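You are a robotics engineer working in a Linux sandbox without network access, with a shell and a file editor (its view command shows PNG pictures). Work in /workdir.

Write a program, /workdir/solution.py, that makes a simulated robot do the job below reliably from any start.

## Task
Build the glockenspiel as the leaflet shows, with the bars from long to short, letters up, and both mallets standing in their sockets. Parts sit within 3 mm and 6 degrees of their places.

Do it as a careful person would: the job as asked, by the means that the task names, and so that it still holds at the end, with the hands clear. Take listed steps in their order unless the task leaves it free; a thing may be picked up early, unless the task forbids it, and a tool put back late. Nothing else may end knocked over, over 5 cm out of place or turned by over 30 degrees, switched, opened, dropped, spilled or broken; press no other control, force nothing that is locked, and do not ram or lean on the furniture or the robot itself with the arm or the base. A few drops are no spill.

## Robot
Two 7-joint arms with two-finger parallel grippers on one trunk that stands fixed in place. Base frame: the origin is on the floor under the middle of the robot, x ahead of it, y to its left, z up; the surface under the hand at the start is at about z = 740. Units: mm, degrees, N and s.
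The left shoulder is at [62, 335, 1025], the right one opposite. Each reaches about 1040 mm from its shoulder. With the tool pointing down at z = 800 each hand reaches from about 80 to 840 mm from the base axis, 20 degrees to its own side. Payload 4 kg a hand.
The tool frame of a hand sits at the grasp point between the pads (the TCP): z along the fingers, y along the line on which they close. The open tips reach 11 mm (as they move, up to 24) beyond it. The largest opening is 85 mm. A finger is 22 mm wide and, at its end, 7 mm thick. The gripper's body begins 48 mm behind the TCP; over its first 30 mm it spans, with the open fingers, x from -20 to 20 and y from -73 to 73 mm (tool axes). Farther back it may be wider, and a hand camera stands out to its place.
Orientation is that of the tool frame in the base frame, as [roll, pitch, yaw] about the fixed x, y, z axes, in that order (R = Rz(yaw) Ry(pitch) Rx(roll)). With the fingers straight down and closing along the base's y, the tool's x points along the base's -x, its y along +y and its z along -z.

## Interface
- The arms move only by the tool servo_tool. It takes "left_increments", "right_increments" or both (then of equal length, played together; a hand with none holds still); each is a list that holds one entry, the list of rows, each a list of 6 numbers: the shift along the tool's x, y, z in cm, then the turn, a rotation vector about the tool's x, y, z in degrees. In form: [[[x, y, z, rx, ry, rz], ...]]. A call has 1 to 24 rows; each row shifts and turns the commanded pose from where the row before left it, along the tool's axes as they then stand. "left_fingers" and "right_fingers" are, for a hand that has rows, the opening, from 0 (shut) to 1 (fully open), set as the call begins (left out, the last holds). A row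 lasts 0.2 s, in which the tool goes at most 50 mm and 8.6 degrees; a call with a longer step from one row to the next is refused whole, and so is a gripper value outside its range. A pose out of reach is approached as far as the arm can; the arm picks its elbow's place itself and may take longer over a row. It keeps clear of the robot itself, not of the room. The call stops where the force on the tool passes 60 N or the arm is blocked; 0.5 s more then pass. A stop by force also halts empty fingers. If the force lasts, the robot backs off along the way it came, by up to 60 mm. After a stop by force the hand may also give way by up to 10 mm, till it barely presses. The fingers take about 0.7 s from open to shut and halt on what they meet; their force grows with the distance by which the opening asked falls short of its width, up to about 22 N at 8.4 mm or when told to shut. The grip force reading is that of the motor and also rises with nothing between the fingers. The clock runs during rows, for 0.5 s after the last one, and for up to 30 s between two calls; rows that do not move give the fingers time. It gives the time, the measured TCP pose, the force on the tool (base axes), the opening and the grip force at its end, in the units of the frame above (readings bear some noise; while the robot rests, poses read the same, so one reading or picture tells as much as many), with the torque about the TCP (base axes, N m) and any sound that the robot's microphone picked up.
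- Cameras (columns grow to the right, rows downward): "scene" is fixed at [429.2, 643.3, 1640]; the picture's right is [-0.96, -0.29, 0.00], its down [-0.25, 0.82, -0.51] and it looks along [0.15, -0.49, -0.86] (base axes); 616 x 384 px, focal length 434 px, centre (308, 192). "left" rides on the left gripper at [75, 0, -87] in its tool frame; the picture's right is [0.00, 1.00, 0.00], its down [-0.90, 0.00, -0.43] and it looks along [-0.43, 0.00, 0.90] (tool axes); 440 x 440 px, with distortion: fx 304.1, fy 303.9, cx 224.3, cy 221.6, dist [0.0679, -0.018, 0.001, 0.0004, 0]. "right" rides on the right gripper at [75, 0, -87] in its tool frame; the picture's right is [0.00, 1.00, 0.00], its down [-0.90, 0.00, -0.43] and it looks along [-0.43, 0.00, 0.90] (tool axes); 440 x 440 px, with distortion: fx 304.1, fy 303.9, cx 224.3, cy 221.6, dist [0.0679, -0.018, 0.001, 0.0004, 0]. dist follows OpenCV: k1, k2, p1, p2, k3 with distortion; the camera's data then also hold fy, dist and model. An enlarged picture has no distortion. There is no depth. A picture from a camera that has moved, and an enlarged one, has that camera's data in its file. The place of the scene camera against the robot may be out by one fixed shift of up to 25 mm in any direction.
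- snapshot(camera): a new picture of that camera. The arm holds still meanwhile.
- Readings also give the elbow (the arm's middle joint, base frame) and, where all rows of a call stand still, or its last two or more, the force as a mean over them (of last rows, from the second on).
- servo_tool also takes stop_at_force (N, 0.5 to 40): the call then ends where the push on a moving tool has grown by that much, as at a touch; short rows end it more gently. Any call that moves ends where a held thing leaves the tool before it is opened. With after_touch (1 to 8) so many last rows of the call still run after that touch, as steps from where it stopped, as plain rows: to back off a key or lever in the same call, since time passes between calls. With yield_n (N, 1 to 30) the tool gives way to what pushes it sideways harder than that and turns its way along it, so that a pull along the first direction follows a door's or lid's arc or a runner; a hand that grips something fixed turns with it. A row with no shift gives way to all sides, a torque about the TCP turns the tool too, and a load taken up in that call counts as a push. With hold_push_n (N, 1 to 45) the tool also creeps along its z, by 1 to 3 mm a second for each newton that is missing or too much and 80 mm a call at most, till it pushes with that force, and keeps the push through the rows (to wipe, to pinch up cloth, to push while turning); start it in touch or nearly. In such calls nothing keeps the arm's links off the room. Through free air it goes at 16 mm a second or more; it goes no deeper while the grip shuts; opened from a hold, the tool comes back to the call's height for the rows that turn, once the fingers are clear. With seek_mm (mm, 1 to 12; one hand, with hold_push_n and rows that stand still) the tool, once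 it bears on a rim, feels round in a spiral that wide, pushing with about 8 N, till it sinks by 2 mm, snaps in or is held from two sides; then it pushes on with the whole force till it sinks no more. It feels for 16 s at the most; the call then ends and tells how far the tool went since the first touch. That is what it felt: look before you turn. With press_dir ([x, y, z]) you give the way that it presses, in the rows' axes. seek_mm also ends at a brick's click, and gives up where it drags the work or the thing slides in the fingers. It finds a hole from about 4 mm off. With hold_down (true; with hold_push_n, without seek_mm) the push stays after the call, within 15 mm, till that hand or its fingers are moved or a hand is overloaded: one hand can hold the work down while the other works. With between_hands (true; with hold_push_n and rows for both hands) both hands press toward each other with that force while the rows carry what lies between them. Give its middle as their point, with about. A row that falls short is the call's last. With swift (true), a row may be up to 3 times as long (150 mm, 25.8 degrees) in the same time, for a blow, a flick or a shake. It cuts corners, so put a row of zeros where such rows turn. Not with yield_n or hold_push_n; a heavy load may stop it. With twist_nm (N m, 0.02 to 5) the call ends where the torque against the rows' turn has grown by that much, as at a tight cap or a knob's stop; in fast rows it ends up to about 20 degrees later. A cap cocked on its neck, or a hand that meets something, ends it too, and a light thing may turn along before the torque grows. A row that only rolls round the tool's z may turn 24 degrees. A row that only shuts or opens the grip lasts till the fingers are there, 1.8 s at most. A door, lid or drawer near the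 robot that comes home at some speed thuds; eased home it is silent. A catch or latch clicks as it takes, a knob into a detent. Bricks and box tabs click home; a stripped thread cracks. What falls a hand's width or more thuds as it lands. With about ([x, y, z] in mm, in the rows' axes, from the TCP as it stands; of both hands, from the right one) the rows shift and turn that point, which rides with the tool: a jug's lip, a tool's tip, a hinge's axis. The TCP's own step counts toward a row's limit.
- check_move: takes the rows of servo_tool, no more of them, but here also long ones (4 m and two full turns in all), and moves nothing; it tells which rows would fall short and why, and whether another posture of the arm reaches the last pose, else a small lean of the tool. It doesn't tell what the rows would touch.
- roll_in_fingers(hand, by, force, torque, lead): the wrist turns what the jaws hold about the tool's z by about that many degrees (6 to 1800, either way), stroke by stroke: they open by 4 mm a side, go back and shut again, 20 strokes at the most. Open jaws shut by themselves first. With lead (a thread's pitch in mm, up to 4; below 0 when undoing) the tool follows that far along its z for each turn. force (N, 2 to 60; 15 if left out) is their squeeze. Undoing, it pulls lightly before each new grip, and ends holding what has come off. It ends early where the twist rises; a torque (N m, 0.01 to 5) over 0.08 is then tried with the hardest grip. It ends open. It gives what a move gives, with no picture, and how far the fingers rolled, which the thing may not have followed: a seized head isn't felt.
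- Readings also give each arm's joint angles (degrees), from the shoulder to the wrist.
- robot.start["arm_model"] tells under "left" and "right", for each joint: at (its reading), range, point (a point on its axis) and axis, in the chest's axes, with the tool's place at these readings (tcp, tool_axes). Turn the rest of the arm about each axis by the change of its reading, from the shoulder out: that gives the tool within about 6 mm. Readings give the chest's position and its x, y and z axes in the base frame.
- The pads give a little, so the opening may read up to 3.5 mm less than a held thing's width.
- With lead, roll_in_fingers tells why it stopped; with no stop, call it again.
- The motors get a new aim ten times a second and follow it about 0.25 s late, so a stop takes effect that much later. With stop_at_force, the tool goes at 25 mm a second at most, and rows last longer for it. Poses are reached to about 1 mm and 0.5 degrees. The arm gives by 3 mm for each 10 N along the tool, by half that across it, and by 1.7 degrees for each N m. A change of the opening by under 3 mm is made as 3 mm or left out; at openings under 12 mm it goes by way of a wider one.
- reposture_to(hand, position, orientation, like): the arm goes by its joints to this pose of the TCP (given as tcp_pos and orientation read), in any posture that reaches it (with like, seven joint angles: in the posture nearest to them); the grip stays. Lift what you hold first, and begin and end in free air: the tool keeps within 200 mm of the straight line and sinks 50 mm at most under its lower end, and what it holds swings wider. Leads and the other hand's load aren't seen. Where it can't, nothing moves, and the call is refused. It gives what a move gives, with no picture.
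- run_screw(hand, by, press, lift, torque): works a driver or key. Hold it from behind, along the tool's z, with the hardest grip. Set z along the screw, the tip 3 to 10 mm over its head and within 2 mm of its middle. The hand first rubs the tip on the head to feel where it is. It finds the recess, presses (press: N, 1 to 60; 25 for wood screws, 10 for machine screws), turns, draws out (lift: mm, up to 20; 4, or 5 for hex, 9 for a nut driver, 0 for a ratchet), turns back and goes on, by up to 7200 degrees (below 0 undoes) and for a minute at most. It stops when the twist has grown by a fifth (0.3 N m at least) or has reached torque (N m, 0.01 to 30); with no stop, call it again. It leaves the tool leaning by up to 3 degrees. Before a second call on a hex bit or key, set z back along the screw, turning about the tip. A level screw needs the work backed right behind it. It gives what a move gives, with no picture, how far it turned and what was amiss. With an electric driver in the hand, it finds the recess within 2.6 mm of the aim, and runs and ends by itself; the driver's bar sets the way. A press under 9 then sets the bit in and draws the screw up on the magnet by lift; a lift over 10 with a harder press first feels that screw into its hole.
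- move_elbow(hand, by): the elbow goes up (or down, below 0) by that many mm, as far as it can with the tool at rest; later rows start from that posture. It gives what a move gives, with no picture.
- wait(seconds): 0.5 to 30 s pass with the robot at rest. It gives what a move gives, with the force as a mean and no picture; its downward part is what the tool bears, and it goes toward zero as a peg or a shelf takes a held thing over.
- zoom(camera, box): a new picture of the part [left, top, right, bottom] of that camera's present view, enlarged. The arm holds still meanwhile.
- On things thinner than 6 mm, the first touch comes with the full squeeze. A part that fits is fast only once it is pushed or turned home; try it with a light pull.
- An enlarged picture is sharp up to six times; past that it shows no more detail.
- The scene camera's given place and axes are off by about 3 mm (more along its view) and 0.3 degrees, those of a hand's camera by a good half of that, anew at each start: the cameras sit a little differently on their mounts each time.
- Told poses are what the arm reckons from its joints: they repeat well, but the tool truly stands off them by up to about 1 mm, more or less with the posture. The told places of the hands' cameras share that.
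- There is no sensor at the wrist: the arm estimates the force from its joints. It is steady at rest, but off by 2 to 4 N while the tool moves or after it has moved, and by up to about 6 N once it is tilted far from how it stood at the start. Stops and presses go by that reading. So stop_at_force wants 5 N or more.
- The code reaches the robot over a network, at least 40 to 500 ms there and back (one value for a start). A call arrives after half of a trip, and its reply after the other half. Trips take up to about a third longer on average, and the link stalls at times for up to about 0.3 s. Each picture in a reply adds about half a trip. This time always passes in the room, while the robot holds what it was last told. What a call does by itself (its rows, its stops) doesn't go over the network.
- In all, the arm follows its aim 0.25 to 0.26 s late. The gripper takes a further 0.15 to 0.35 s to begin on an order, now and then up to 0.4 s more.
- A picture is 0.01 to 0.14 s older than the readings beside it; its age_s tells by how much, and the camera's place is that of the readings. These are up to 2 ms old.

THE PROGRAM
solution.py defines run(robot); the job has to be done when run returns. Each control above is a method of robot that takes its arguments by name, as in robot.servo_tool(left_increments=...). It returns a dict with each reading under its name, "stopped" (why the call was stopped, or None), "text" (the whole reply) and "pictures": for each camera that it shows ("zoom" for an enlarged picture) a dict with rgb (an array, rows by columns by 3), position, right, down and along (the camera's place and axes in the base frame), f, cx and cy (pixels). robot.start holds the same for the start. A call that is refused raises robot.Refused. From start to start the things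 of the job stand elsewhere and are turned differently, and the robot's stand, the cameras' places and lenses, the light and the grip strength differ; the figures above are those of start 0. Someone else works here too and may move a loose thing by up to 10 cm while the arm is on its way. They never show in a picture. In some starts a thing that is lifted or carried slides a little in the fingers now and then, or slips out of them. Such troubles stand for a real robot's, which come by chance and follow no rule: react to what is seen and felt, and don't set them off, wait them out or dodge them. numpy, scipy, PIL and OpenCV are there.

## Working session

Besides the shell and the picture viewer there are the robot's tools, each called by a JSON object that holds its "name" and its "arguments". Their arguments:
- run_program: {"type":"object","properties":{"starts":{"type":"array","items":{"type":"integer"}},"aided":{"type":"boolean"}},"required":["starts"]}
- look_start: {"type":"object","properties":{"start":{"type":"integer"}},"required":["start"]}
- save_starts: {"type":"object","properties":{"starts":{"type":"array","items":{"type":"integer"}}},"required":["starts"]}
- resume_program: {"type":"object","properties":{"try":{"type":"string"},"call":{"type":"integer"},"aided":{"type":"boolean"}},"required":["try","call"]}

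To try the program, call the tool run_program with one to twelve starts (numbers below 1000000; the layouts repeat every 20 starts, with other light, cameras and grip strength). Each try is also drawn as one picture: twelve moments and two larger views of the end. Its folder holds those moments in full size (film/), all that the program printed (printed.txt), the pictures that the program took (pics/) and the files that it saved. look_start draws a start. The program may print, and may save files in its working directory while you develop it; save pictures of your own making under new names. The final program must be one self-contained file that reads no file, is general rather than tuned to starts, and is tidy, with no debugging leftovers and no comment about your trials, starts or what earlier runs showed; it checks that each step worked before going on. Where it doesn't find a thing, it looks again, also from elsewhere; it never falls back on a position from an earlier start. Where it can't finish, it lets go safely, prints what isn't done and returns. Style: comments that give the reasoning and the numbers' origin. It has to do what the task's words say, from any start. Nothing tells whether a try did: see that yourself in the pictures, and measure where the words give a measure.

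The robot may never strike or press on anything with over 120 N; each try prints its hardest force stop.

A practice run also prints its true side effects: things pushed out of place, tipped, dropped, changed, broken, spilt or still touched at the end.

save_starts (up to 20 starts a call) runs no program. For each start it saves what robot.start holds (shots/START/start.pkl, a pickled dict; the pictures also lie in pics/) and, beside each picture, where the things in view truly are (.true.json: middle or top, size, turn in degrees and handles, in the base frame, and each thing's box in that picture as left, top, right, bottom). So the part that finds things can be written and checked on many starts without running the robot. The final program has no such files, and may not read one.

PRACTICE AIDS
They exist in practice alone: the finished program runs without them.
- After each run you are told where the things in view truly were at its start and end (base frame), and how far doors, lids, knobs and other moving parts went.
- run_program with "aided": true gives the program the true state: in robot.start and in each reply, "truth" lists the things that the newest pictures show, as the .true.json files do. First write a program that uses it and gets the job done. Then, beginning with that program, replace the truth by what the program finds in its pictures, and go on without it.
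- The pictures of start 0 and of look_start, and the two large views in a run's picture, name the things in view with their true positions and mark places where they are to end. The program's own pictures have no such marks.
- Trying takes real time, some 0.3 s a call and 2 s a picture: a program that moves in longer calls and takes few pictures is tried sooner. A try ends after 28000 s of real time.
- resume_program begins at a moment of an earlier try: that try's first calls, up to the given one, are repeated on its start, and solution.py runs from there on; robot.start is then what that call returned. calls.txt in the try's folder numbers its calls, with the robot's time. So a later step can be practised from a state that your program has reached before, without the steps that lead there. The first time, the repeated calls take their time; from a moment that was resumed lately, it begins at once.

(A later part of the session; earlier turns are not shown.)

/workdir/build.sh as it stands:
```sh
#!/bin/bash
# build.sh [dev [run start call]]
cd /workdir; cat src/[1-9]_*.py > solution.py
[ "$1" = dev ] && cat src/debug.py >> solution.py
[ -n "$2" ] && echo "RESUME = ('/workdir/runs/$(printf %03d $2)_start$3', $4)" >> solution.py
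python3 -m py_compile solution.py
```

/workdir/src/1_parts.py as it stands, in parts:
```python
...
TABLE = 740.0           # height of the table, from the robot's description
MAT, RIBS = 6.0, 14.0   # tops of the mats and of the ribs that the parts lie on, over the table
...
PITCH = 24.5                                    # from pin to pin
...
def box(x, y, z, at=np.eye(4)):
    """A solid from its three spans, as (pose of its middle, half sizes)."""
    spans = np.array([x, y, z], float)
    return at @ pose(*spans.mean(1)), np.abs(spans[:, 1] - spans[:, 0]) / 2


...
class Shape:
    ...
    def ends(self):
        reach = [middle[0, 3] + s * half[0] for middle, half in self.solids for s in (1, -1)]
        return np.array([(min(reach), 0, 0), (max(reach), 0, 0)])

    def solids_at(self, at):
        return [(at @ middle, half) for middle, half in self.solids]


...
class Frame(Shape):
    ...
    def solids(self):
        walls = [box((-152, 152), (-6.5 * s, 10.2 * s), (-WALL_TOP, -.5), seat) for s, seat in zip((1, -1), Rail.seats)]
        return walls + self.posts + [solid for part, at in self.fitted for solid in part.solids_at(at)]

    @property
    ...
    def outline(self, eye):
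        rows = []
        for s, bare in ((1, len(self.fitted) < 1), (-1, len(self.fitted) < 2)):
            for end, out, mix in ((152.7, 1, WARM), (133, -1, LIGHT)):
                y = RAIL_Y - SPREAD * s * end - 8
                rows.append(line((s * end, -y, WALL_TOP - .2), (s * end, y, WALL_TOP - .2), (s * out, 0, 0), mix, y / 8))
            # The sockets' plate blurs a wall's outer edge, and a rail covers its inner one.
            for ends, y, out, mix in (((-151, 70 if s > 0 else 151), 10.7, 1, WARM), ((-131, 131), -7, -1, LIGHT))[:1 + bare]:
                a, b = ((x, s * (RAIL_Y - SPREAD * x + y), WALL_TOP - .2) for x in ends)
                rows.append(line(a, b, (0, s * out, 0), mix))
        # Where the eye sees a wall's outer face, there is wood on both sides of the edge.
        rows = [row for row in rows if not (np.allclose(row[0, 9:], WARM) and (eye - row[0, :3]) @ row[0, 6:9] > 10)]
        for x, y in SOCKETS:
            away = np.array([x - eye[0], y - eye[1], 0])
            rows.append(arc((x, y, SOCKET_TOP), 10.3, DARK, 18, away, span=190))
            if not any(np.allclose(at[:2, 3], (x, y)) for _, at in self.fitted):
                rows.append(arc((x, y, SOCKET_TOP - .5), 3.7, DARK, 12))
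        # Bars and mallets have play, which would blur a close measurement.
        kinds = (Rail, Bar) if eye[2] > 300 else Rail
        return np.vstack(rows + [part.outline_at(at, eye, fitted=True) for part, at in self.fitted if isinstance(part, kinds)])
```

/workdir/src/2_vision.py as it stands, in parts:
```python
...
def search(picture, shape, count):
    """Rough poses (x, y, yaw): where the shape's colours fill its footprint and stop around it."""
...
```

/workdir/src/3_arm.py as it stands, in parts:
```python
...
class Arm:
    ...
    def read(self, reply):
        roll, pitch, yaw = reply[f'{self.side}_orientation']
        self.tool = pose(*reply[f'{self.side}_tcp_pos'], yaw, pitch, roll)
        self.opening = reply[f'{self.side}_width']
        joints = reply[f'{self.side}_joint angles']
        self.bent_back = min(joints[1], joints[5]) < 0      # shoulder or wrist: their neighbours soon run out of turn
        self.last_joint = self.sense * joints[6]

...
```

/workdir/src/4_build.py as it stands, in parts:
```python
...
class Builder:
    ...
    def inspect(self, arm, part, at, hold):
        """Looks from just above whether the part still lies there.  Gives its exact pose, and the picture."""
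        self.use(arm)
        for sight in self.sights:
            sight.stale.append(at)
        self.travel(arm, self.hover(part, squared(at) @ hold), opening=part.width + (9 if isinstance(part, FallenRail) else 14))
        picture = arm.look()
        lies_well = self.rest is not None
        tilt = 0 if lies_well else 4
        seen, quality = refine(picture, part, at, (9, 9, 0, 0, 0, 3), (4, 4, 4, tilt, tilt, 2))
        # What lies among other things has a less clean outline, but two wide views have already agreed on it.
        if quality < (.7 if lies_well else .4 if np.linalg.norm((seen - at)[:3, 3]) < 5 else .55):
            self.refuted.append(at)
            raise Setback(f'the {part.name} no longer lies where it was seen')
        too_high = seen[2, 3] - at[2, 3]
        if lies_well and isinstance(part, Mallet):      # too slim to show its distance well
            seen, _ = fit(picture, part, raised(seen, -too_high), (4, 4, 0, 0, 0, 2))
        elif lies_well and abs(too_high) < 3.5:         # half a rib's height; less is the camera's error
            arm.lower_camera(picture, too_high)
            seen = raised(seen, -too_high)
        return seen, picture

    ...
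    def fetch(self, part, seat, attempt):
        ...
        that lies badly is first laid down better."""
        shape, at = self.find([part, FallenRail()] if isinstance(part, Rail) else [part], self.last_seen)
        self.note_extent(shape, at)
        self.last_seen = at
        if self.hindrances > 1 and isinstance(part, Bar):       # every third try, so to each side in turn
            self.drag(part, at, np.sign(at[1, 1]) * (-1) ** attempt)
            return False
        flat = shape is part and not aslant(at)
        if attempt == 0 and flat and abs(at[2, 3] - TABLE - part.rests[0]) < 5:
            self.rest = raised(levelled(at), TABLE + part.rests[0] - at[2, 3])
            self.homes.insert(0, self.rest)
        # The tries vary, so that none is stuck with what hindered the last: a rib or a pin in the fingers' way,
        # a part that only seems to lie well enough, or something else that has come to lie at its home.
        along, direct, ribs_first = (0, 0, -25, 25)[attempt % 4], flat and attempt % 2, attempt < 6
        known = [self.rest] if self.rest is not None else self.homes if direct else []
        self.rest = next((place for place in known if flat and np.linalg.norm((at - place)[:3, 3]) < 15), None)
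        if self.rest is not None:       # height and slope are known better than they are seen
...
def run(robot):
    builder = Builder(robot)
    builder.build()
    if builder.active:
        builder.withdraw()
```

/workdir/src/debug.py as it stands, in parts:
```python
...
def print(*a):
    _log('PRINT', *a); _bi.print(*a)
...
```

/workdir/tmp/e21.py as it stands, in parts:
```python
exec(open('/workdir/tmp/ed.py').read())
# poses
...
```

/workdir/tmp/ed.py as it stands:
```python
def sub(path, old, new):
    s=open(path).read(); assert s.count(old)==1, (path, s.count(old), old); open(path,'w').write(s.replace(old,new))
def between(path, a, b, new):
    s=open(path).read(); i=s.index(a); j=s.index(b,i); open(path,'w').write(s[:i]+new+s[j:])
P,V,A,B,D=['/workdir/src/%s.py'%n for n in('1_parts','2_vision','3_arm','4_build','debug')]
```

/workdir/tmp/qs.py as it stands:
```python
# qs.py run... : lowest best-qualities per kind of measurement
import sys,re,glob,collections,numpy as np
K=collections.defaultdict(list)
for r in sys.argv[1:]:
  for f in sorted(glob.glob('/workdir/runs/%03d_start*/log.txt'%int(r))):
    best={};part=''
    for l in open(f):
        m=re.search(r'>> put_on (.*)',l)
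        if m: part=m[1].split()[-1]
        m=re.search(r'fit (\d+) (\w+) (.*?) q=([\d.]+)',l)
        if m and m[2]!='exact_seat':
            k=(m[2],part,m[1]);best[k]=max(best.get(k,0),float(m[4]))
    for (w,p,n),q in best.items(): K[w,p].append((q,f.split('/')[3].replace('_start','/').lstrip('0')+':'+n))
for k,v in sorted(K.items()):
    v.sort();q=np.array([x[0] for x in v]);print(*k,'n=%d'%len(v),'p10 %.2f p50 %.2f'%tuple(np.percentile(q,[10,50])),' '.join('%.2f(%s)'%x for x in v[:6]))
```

```bash
cd /workdir && for f in runs/01[2-9]_start*/log.txt runs/02[0-3]_start*/log.txt; do grep -B4 "PRINT.*no longer" $f | grep "fit.*inspect" | grep -v mallet | awk -v f=$f '{match($0,/q=[0-9.]+/); n=$3; q=substr($0,RSTART+2,4); if(q>b[n]) b[n]=q; nm[n]=$5 $6 $7} END{for(n in b) printf "%s:%s=%s ", substr(f,7,12), n, b[n]}'; done; echo; cat > tmp/e1.py <<'EOF'
exec(open('/workdir/tmp/ed.py').read())
sub(B, "abs(at[2, 3] - TABLE - part.rests[0]) < 5:", "abs(at[2, 3] - TABLE - part.rests[0]) < RIBS / 2:")
sub(B, "        if quality < (.7 if lies_well else .4 if np.linalg.norm((seen - at)[:3, 3]) < 5 else .55):", "        if quality < (.4 if not lies_well and np.linalg.norm((seen - at)[:3, 3]) < 5 else .6):")
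EOF
python3 tmp/e1.py; python3 tmp/qs.py 23
```

```text
15_start14/l:49=0.44 15_start14/l:66=0.39 16_start14/l:29=0.65 16_start14/l:51=0.23 16_start14/l:59=0.26 18_start1/lo:21=0.49 20_start18/l:86=0.43 20_start18/l:98=0.33 20_start18/l:128=0.33 20_start18/l:138=0.50 20_start18/l:152=0.43 20_start18/l:164=0.31 20_start18/l:194=0.17 20_start18/l:206=0.17 20_start18/l:218=0.41 20_start18/l:230=0.33 20_start18/l:242=0.36 20_start18/l:254=0.34 20_start18/l:263=0.39 20_start18/l:309=0.14 20_start7/lo:29=0.49 20_start7/lo:33=0.53 20_start7/lo:37=0.52 20_start7/lo:41=0.50 20_start7/lo:45=0.52 20_start7/lo:49=0.51 20_start7/lo:53=0.52 20_start7/lo:57=0.51 20_start7/lo:61=0.52 20_start7/lo:65=0.53 20_start7/lo:69=0.53 21_start8/lo:11=0.64 21_start8/lo:56=0.27 
inspect bar n=90 p10 0.95 p50 1.00 0.89(23/24:60) 0.91(23/24:40) 0.91(23/24:55) 0.91(23/26:72) 0.93(23/22:65) 0.93(23/24:20)
inspect mallet n=34 p10 0.60 p50 0.76 0.57(23/20:139) 0.58(23/20:145) 0.58(23/20:97) 0.59(23/20:168) 0.62(23/20:112) 0.62(23/20:156)
inspect rail n=20 p10 0.86 p50 0.91 0.80(23/26:21) 0.83(23/24:3) 0.86(23/23:21) 0.86(23/26:3) 0.87(23/24:9) 0.88(23/27:9)
see_foot mallet n=16 p10 0.80 p50 0.93 0.61(23/24:76) 0.80(23/21:84) 0.80(23/25:74) 0.80(23/27:74) 0.80(23/27:86) 0.89(23/23:93)
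see_frame  n=16 p10 0.93 p50 0.99 0.80(23/24:1) 0.91(23/27:2) 0.95(23/20:1) 0.95(23/21:1) 0.95(23/26:2) 0.96(23/20:2)
see_frame bar n=176 p10 0.82 p50 0.89 0.74(23/25:62) 0.77(23/25:37) 0.77(23/25:64) 0.78(23/25:42) 0.78(23/26:81) 0.79(23/27:64)
see_frame mallet n=28 p10 0.67 p50 0.81 0.56(23/27:87) 0.66(23/27:75) 0.66(23/27:84) 0.68(23/27:72) 0.73(23/22:75) 0.74(23/26:90)
see_frame rail n=32 p10 0.77 p50 0.90 0.67(23/24:8) 0.72(23/26:8) 0.76(23/23:26) 0.77(23/20:24) 0.79(23/26:26) 0.81(23/20:21)
see_load bar n=265 p10 0.82 p50 0.91 0.71(23/20:88) 0.73(23/20:58) 0.73(23/23:48) 0.74(23/25:47) 0.75(23/23:85) 0.75(23/25:66)
see_load mallet n=29 p10 0.70 p50 0.86 0.61(23/27:84) 0.66(23/26:90) 0.68(23/26:84) 0.71(23/27:72) 0.73(23/21:82) 0.74(23/21:96)
see_load rail n=65 p10 0.87 p50 0.95 0.73(23/23:7) 0.80(23/21:11) 0.80(23/23:23) 0.84(23/23:6) 0.87(23/21:5) 0.87(23/21:7)
shows_seated bar n=88 p10 0.91 p50 0.93 0.83(23/22:19) 0.86(23/21:74) 0.89(23/21:39) 0.89(23/23:78) 0.89(23/26:81) 0.91(23/21:44)
shows_seated mallet n=14 p10 0.85 p50 0.92 0.65(23/26:87) 0.83(23/23:94) 0.89(23/24:91) 0.90(23/25:75) 0.91(23/24:77) 0.92(23/22:87)
shows_seated rail n=16 p10 0.83 p50 0.88 0.78(23/21:14) 0.82(23/26:8) 0.85(23/26:26) 0.86(23/20:8) 0.86(23/22:14) 0.86(23/22:8)
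```

```bash
cd /workdir && cat > tmp/e1.py <<'EOF'
exec(open('/workdir/tmp/ed.py').read())
sub(B, "        if quality < (.4 if not lies_well and np.linalg.norm((seen - at)[:3, 3]) < 5 else .6):", "        if quality < (.7 if lies_well else .4 if np.linalg.norm((seen - at)[:3, 3]) < 5 else .55):")
EOF
python3 tmp/e1.py; python3 tmp/gb.py 23/27 1.3 3 87 84 84:see_load
```

```text
87 see_frame old 0.56 new 0.58 [ 0.   -0.01  0.01 -0.    0.    0.  ]
84 see_frame old 0.66 new 0.66 [ 0.01  0.01  0.03 -0.    0.   -0.  ]
84 see_load old 0.61 new 0.63 [ 0.01  0.    0.04  0.    0.01 -0.  ]
```

View /workdir/tmp/a.png

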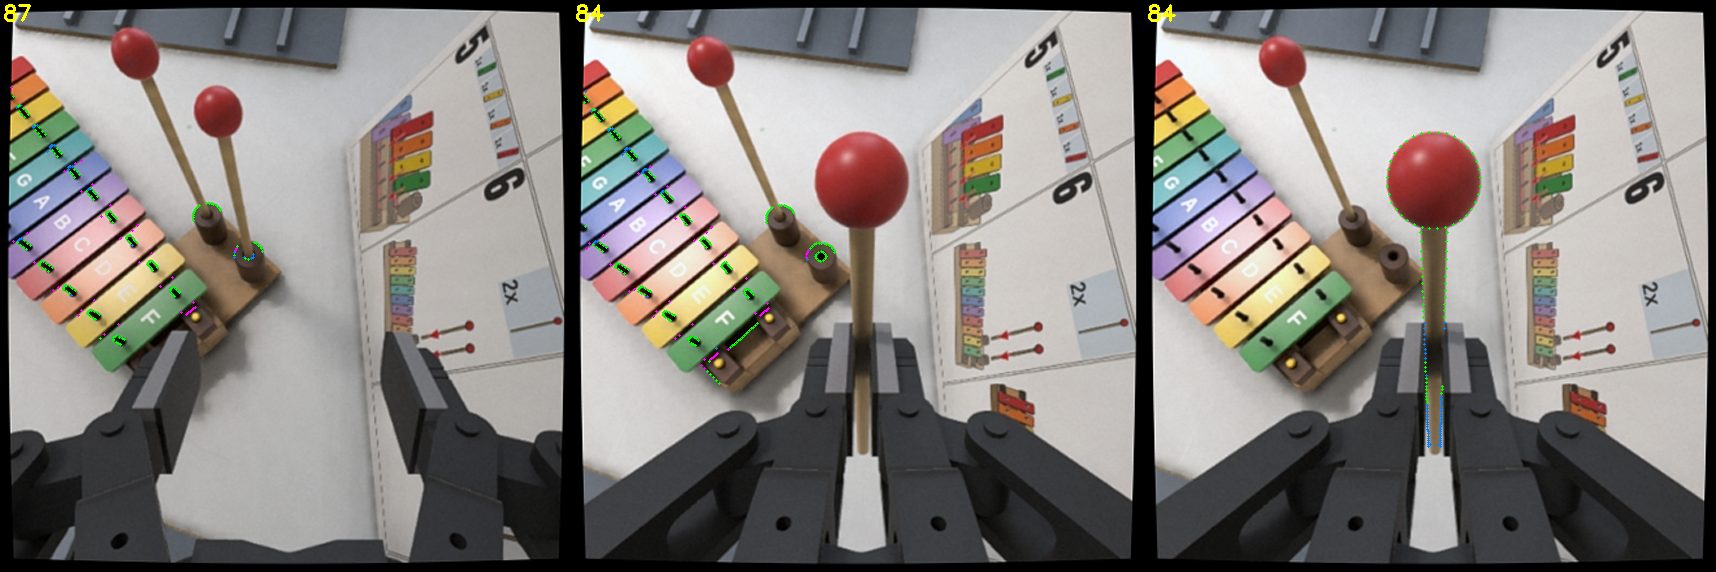

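```bash
cd /workdir && cat > tmp/e1.py <<'EOF'
exec(open('/workdir/tmp/ed.py').read())
sub(P, """        return walls + self.posts + [solid for part, at in self.fitted for solid in part.solids_at(at)]
""", """        gaps = [box(part.ends[:, 0], (-PITCH / 2, PITCH / 2), (0, 1), at)       # between the bars it is too dark to see
                for part, at in self.fitted if isinstance(part, Bar)]
        return walls + gaps + self.posts + [solid for part, at in self.fitted for solid in part.solids_at(at)]
""")
EOF
python3 tmp/e1.py; time python3 tmp/t9.py 19 23 | cut -c1-600;  python3 tmp/t12.py 23
```

```text
rail 86 p10 new 0.65 old 0.70 shift p90 0.04 0.00/0.00(19/9:37) 0.00/0.03(19/9:9) 0.50/0.70(19/13:5) 0.50/0.70(19/16:5) 0.56/0.70(19/7:5) 0.59/0.68(19/13:18) 0.59/0.70(19/7:10) 0.62/0.42(19/17:5) 0.63/0.59(19/17:12) 0.66/0.47(19/17:6) 0.67/0.67(23/24:8) 0.68/0.73(19/16:10) 0.72/0.72(19/11:13) 0.72/0.72(23/26:8) 0.73/0.61(19/10:5) 0.76/0.77(23/20:24) 0.76/0.76(23/23:26) 0.77/0.77(19/13:16) 0.77/0.80(19/16:3) 0.77/0.71(19/10:10) 0.78/0.78(19/15:8) 0.78/0.78(19/13:14)
bar 104 p10 new 0.84 old 0.82 shift p90 0.02 0.20/0.19(19/7:81) 0.79/0.74(23/25:62) 0.80/0.80(23/24:24) 0.81/0.80(19/11:31) 0.81/0.81(23/23:36) 0.82/0.81(19/16:65) 0.83/0.82(19/17:53) 0.83/0.78(23/26:81) 0.84/0.80(19/11:68) 0.84/0.83(19/15:38) 0.84/0.83(23/20:64) 0.85/0.83(19/13:48) 0.85/0.83(19/15:35) 0.85/0.83(23/21:52) 0.85/0.79(23/27:64) 0.85/0.83(19/7:38) 0.85/0.83(19/16:35) 0.85/0.83(19/17:50) 0.86/0.85(23/22:42) 0.86/0.85(23/26:59) 0.86/0.84(19/11:41) 0.86/0.88(19/10:15)
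mallet 56 p10 new 0.67 old 0.66 shift p90 0.06 0.58/0.56(23/27:87) 0.59/0.58(19/15:89) 0.61/0.60(19/15:81) 0.64/0.63(19/16:83) 0.66/0.66(23/27:75) 0.66/0.66(23/27:84) 0.69/0.68(23/27:72) 0.70/0.70(19/16:80) 0.71/0.71(19/11:71) 0.72/0.72(19/10:68) 0.73/0.73(23/22:75) 0.75/0.67(19/16:71) 0.76/0.75(19/10:71) 0.76/0.76(23/23:91) 0.78/0.78(19/17:86) 0.78/0.78(23/22:72) 0.78/0.72(19/13:88) 0.78/0.76(23/26:84) 0.79/0.73(19/13:91) 0.79/0.79(19/11:74) 0.80/0.80(23/23:94) 0.80/0.80(23/24:77)
153
(0.5962732919254659, 'bar', '19/7:18', [48.6, 3.4, 0.3, 0.2])
(0.5434782608695652, 'rail', '19/17:10', [44.6, 2.1, -3.6, -0.1])
(0.5256410256410257, 'mallet', '23/25:84', [-24.5, 1.9, 0.7, 0.0])
(0.5217391304347826, 'rail', '19/17:10', [44.5, 2.1, -3.5, -0.2])
(0.509090909090909, 'rail', '23/20:21', [-48.8, 2.9, -0.7, -0.0])
(0.49473684210526314, 'bar', '23/23:49', [25.4, -1.2, -3.6, 1.1])
(0.4827586206896552, 'bar', '23/24:27', [25.5, -1.4, -2.0, 0.2])
(0.47297297297297297, 'mallet', '23/24:77', [-24.3, -0.9, 0.6, -0.1])
(0.4642857142857143, 'mallet', '19/16:68', [-24.2, 1.2, 0.5, 0.0])
(0.46296296296296297, 'bar', '23/23:39', [-24.7, -1.4, 0.3, 0.0])
Rail 16
   frame q 0.67(23/24:8) 0.72(23/26:8) 0.75(23/20:24) 0.76(23/23:26) 0.79(23/26:26) 0.81(23/27:14) 0.82(23/22:8) 0.88(23/25:14)
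   part q 0.78(23/21:14) 0.82(23/26:8) 0.85(23/22:8) 0.85(23/26:26) 0.86(23/20:8) 0.86(23/22:14) 0.87(23/27:14) 0.87(23/24:14)
   err 1.62(23/23:9) 1.34(23/24:8) 1.28(23/27:8) 1.24(23/25:14) 1.23(23/25:8) 1.17(23/23:26) 1.16(23/21:8) 1.14(23/26:8)
Bar 41
   frame q 0.82(23/25:39) 0.83(23/25:44) 0.84(23/24:19) 0.84(23/25:64) 0.85(23/21:49) 0.85(23/24:69) 0.86(23/21:79) 0.86(23/21:74)
   part q 0.89(23/21:39) 0.89(23/21:74) 0.89(23/23:78) 0.91(23/22:69) 0.91(23/23:46) 0.91(23/23:61) 0.92(23/25:39) 0.93(23/20:34)
   err 2.61(23/24:64) 1.71(23/21:74) 1.70(23/21:69) 1.68(23/25:39) 1.67(23/23:41) 1.65(23/25:64) 1.59(23/26:41) 1.52(23/25:44)
Mallet 14
   frame q 0.56(23/27:87) 0.66(23/27:75) 0.73(23/22:75) 0.80(23/23:94) 0.80(23/24:77) 0.80(23/25:75) 0.81(23/26:87) 0.84(23/26:93)
   part q 0.89(23/26:93) 0.90(23/24:91) 0.93(23/27:87) 0.94(23/23:94) 0.95(23/25:75) 0.95(23/22:87) 0.95(23/22:75) 0.96(23/27:75)
   err 8.11(23/27:75) 6.59(23/27:87) 6.50(23/22:87) 5.93(23/25:75) 4.72(23/22:75) 4.72(23/26:93) 4.61(23/25:87) 4.40(23/23:94)
real	0m37.770s
user	0m37.463s
sys	0m0.925s
```

```bash
cd /workdir && sed -i 's/(-PITCH \/ 2, PITCH \/ 2), (0, 1), at) /(-PITCH \/ 2, PITCH \/ 2), (0, 3), at) /' src/1_parts.py; python3 tmp/t9.py 19 23 | cut -c1-500 | sed -n 2,9p;  python3 tmp/t12.py 23 | tail -8; python3 tmp/gb.py 19/15 1.3 2 89 81 && cp tmp/a.png tmp/b1.png && python3 tmp/gb.py 23/27 1.3 1 87 && python3 - <<'EOF'
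import cv2,numpy as np
a=cv2.imread('/workdir/tmp/b1.png');b=cv2.imread('/workdir/tmp/a.png')
cv2.imwrite('/workdir/tmp/a.png',np.hstack([a,b])[:450])
EOF
```

```text
bar 103 p10 new 0.85 old 0.82 shift p90 0.04 0.24/0.19(19/7:81) 0.78/0.74(23/25:62) 0.81/0.80(19/11:31) 0.84/0.81(19/16:33) 0.84/0.82(19/17:53) 0.84/0.83(19/16:18) 0.84/0.83(19/15:38) 0.85/0.83(19/13:48) 0.85/0.83(23/20:64) 0.85/0.83(19/7:38) 0.85/0.83(19/15:35) 0.85/0.78(23/26:81) 0.86/0.83(23/21:52) 0.86/0.83(19/17:50) 0.86/0.80(19/11:68) 0.86/0.88(19/10:15) 0.87/0.85(23/22:42) 0.87/0.84(19/11:41) 0.87/0.84(23/24:57) 0.88/0.86(23/25:47) 0.88/0.86(23/23:56) 0.88/0.85(23/26:59)
mallet 56 p10 new 0.81 old 0.66 shift p90 0.11 0.56/0.56(23/27:87) 0.64/0.66(23/27:75) 0.66/0.66(23/27:84) 0.71/0.68(23/27:72) 0.79/0.73(19/13:91) 0.80/0.72(19/13:88) 0.82/0.63(19/16:83) 0.83/0.60(19/15:81) 0.85/0.76(23/26:84) 0.85/0.67(19/15:88) 0.86/0.76(19/17:97) 0.86/0.77(19/17:94) 0.86/0.67(19/16:71) 0.86/0.80(23/24:77) 0.87/0.78(19/17:86) 0.87/0.58(19/15:89) 0.87/0.79(19/15:80) 0.88/0.73(23/22:75) 0.88/0.77(23/25:75) 0.89/0.82(19/15:77) 0.89/0.89(23/25:72) 0.89/0.70(19/16:80)
150
(0.75, 'rail', '19/16:3', [-25.0, 0.4, 6.8, 0.0])
(0.6012658227848101, 'bar', '19/7:18', [48.6, 3.4, 0.3, 0.2])
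(0.5740740740740741, 'mallet', '23/25:84', [-24.4, 2.1, 0.4, 0.0])
(0.55, 'mallet', '19/16:80', [-23.4, 0.8, 1.6, -0.5])
(0.509090909090909, 'rail', '23/20:21', [-48.8, 2.9, -0.7, -0.0])
Bar 41
   frame q 0.83(23/25:39) 0.83(23/25:44) 0.84(23/24:19) 0.86(23/25:64) 0.86(23/21:49) 0.87(23/24:39) 0.87(23/21:79) 0.87(23/21:39)
   part q 0.86(23/21:74) 0.89(23/21:39) 0.89(23/23:78) 0.91(23/22:69) 0.91(23/23:46) 0.91(23/23:61) 0.91(23/24:64) 0.92(23/25:39)
   err 2.58(23/24:64) 1.81(23/25:39) 1.70(23/21:74) 1.68(23/21:69) 1.64(23/25:64) 1.59(23/23:41) 1.57(23/25:44) 1.54(23/26:41)
Mallet 14
   frame q 0.56(23/27:87) 0.67(23/27:75) 0.86(23/24:77) 0.88(23/22:75) 0.88(23/25:75) 0.90(23/26:87) 0.91(23/21:99) 0.91(23/21:85)
   part q 0.89(23/26:93) 0.90(23/24:91) 0.93(23/27:87) 0.95(23/22:87) 0.95(23/22:75) 0.95(23/23:94) 0.96(23/25:75) 0.96(23/27:75)
   err 8.13(23/27:75) 6.61(23/27:87) 6.51(23/22:87) 4.72(23/26:93) 4.68(23/22:75) 4.49(23/25:87) 4.43(23/25:75) 4.38(23/23:94)
89 see_frame old 0.58 new 0.87 [ 0.55  0.02 -0.    0.   -0.   -0.03]
81 see_frame old 0.60 new 0.83 [ 0.42  0.   -0.    0.   -0.    0.01]
87 see_frame old 0.56 new 0.56 [-0. -0.  0. -0. -0. -0.]
```

View /workdir/tmp/a.png

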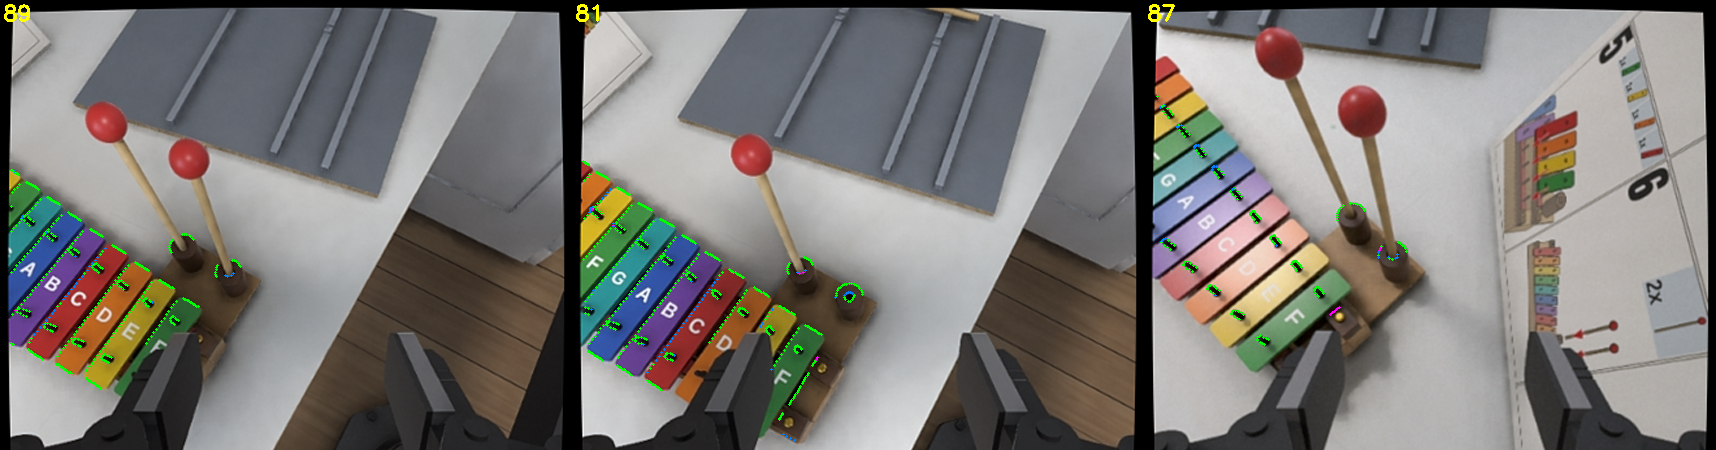

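```bash
cd /workdir && sed -i 's/kinds = (Rail, Bar) if eye\[2\] > 300 else Rail/kinds = (Rail, Bar) if eye[2] > 250 else Rail/' src/1_parts.py; python3 tmp/t9.py 19 23 | cut -c1-300 | sed -n 2,6p; ./build.sh dev; cat > tmp/chk.py <<'EOF'
# chk.py run... : setbacks and extra tries per start
import sys,glob,re
for r in sys.argv[1:]:
  for d in sorted(glob.glob('/workdir/runs/%03d_start*'%int(r))):
    L=open(d+'/log.txt').read();part='';out=[]
    for l in L.split('\n'):
        m=re.search(r'>> put_on (.*)',l)
        if m: part=''.join(m[1].split()[:1])
        if '<< thread False' in l: out.append(l.split()[0]+':T-'+part)
        if '<< shows_seated False' in l: out.append(l.split()[0]+':S-'+part)
        if '>> shift' in l: out.append(l.split()[0]+':shift-'+part)
        if '>> turn_over' in l: out.append(l.split()[0]+':turn-'+part)
        if 'PRINT' in l: out.append(l.split()[0]+':'+'_'.join(l.split()[-4:]))
        if 'Error' in l: out.append(l)
    print(d.split('/')[-1],' '.join(out))
EOF
python3 tmp/chk.py 23 | cut -c1-400
```

```text
bar 103 p10 new 0.85 old 0.82 shift p90 0.04 0.24/0.19(19/7:81) 0.78/0.74(23/25:62) 0.81/0.80(19/11:31) 0.84/0.81(19/16:33) 0.84/0.82(19/17:53) 0.84/0.83(19/16:18) 0.84/0.83(19/15:38) 0.85/0.83(19/13:48) 0.85/0.83(23/20:64) 0.85/0.83(19/7:38) 0.85/0.83(19/15:35) 0.85/0.78(23/26:81) 0.86/0.83(23/21:5
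mallet 56 p10 new 0.84 old 0.66 shift p90 0.65 0.70/0.66(23/27:84) 0.73/0.56(23/27:87) 0.81/0.66(23/27:75) 0.82/0.79(19/11:74) 0.82/0.63(19/16:83) 0.83/0.60(19/15:81) 0.84/0.74(23/26:90) 0.85/0.68(23/27:72) 0.86/0.79(19/15:80) 0.86/0.73(19/13:91) 0.86/0.82(19/15:77) 0.87/0.89(23/25:72) 0.87/0.79(23/
150
(0.75, 'rail', '19/16:3', [-25.0, 0.4, 6.8, 0.0])
(0.6012658227848101, 'bar', '19/7:18', [48.6, 3.4, 0.3, 0.2])
023_start20 627:shift-mallet 684:where_it_was_seen 696:shift-mallet 744:where_it_was_seen 756:shift-mallet 804:where_it_was_seen 816:shift-mallet 866:where_it_was_seen 878:shift-mallet 902:fingers_at_the_mallet 914:shift-mallet 964:where_it_was_seen 975:shift-mallet 1034:where_it_was_seen 1046:shift-mallet 1099:where_it_was_seen 1111:shift-mallet 1166:where_it_was_seen 1190:shift-mallet 1224:put_o
023_start21 188:out_of_the_fingers 655:The_glockenspiel_is_built.
023_start22 619:The_glockenspiel_is_built.
023_start23 139:out_of_the_fingers 172:shift-pin 525:out_of_the_fingers 750:out_of_the_fingers 761:shift-mallet 826:T-mallet 842:The_glockenspiel_is_built.
023_start24 536:T-mallet 640:The_glockenspiel_is_built.
023_start25 644:The_glockenspiel_is_built.
023_start26 126:out_of_the_fingers 151:shift-pin 650:The_glockenspiel_is_built.
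023_start27 673:The_glockenspiel_is_built.
```

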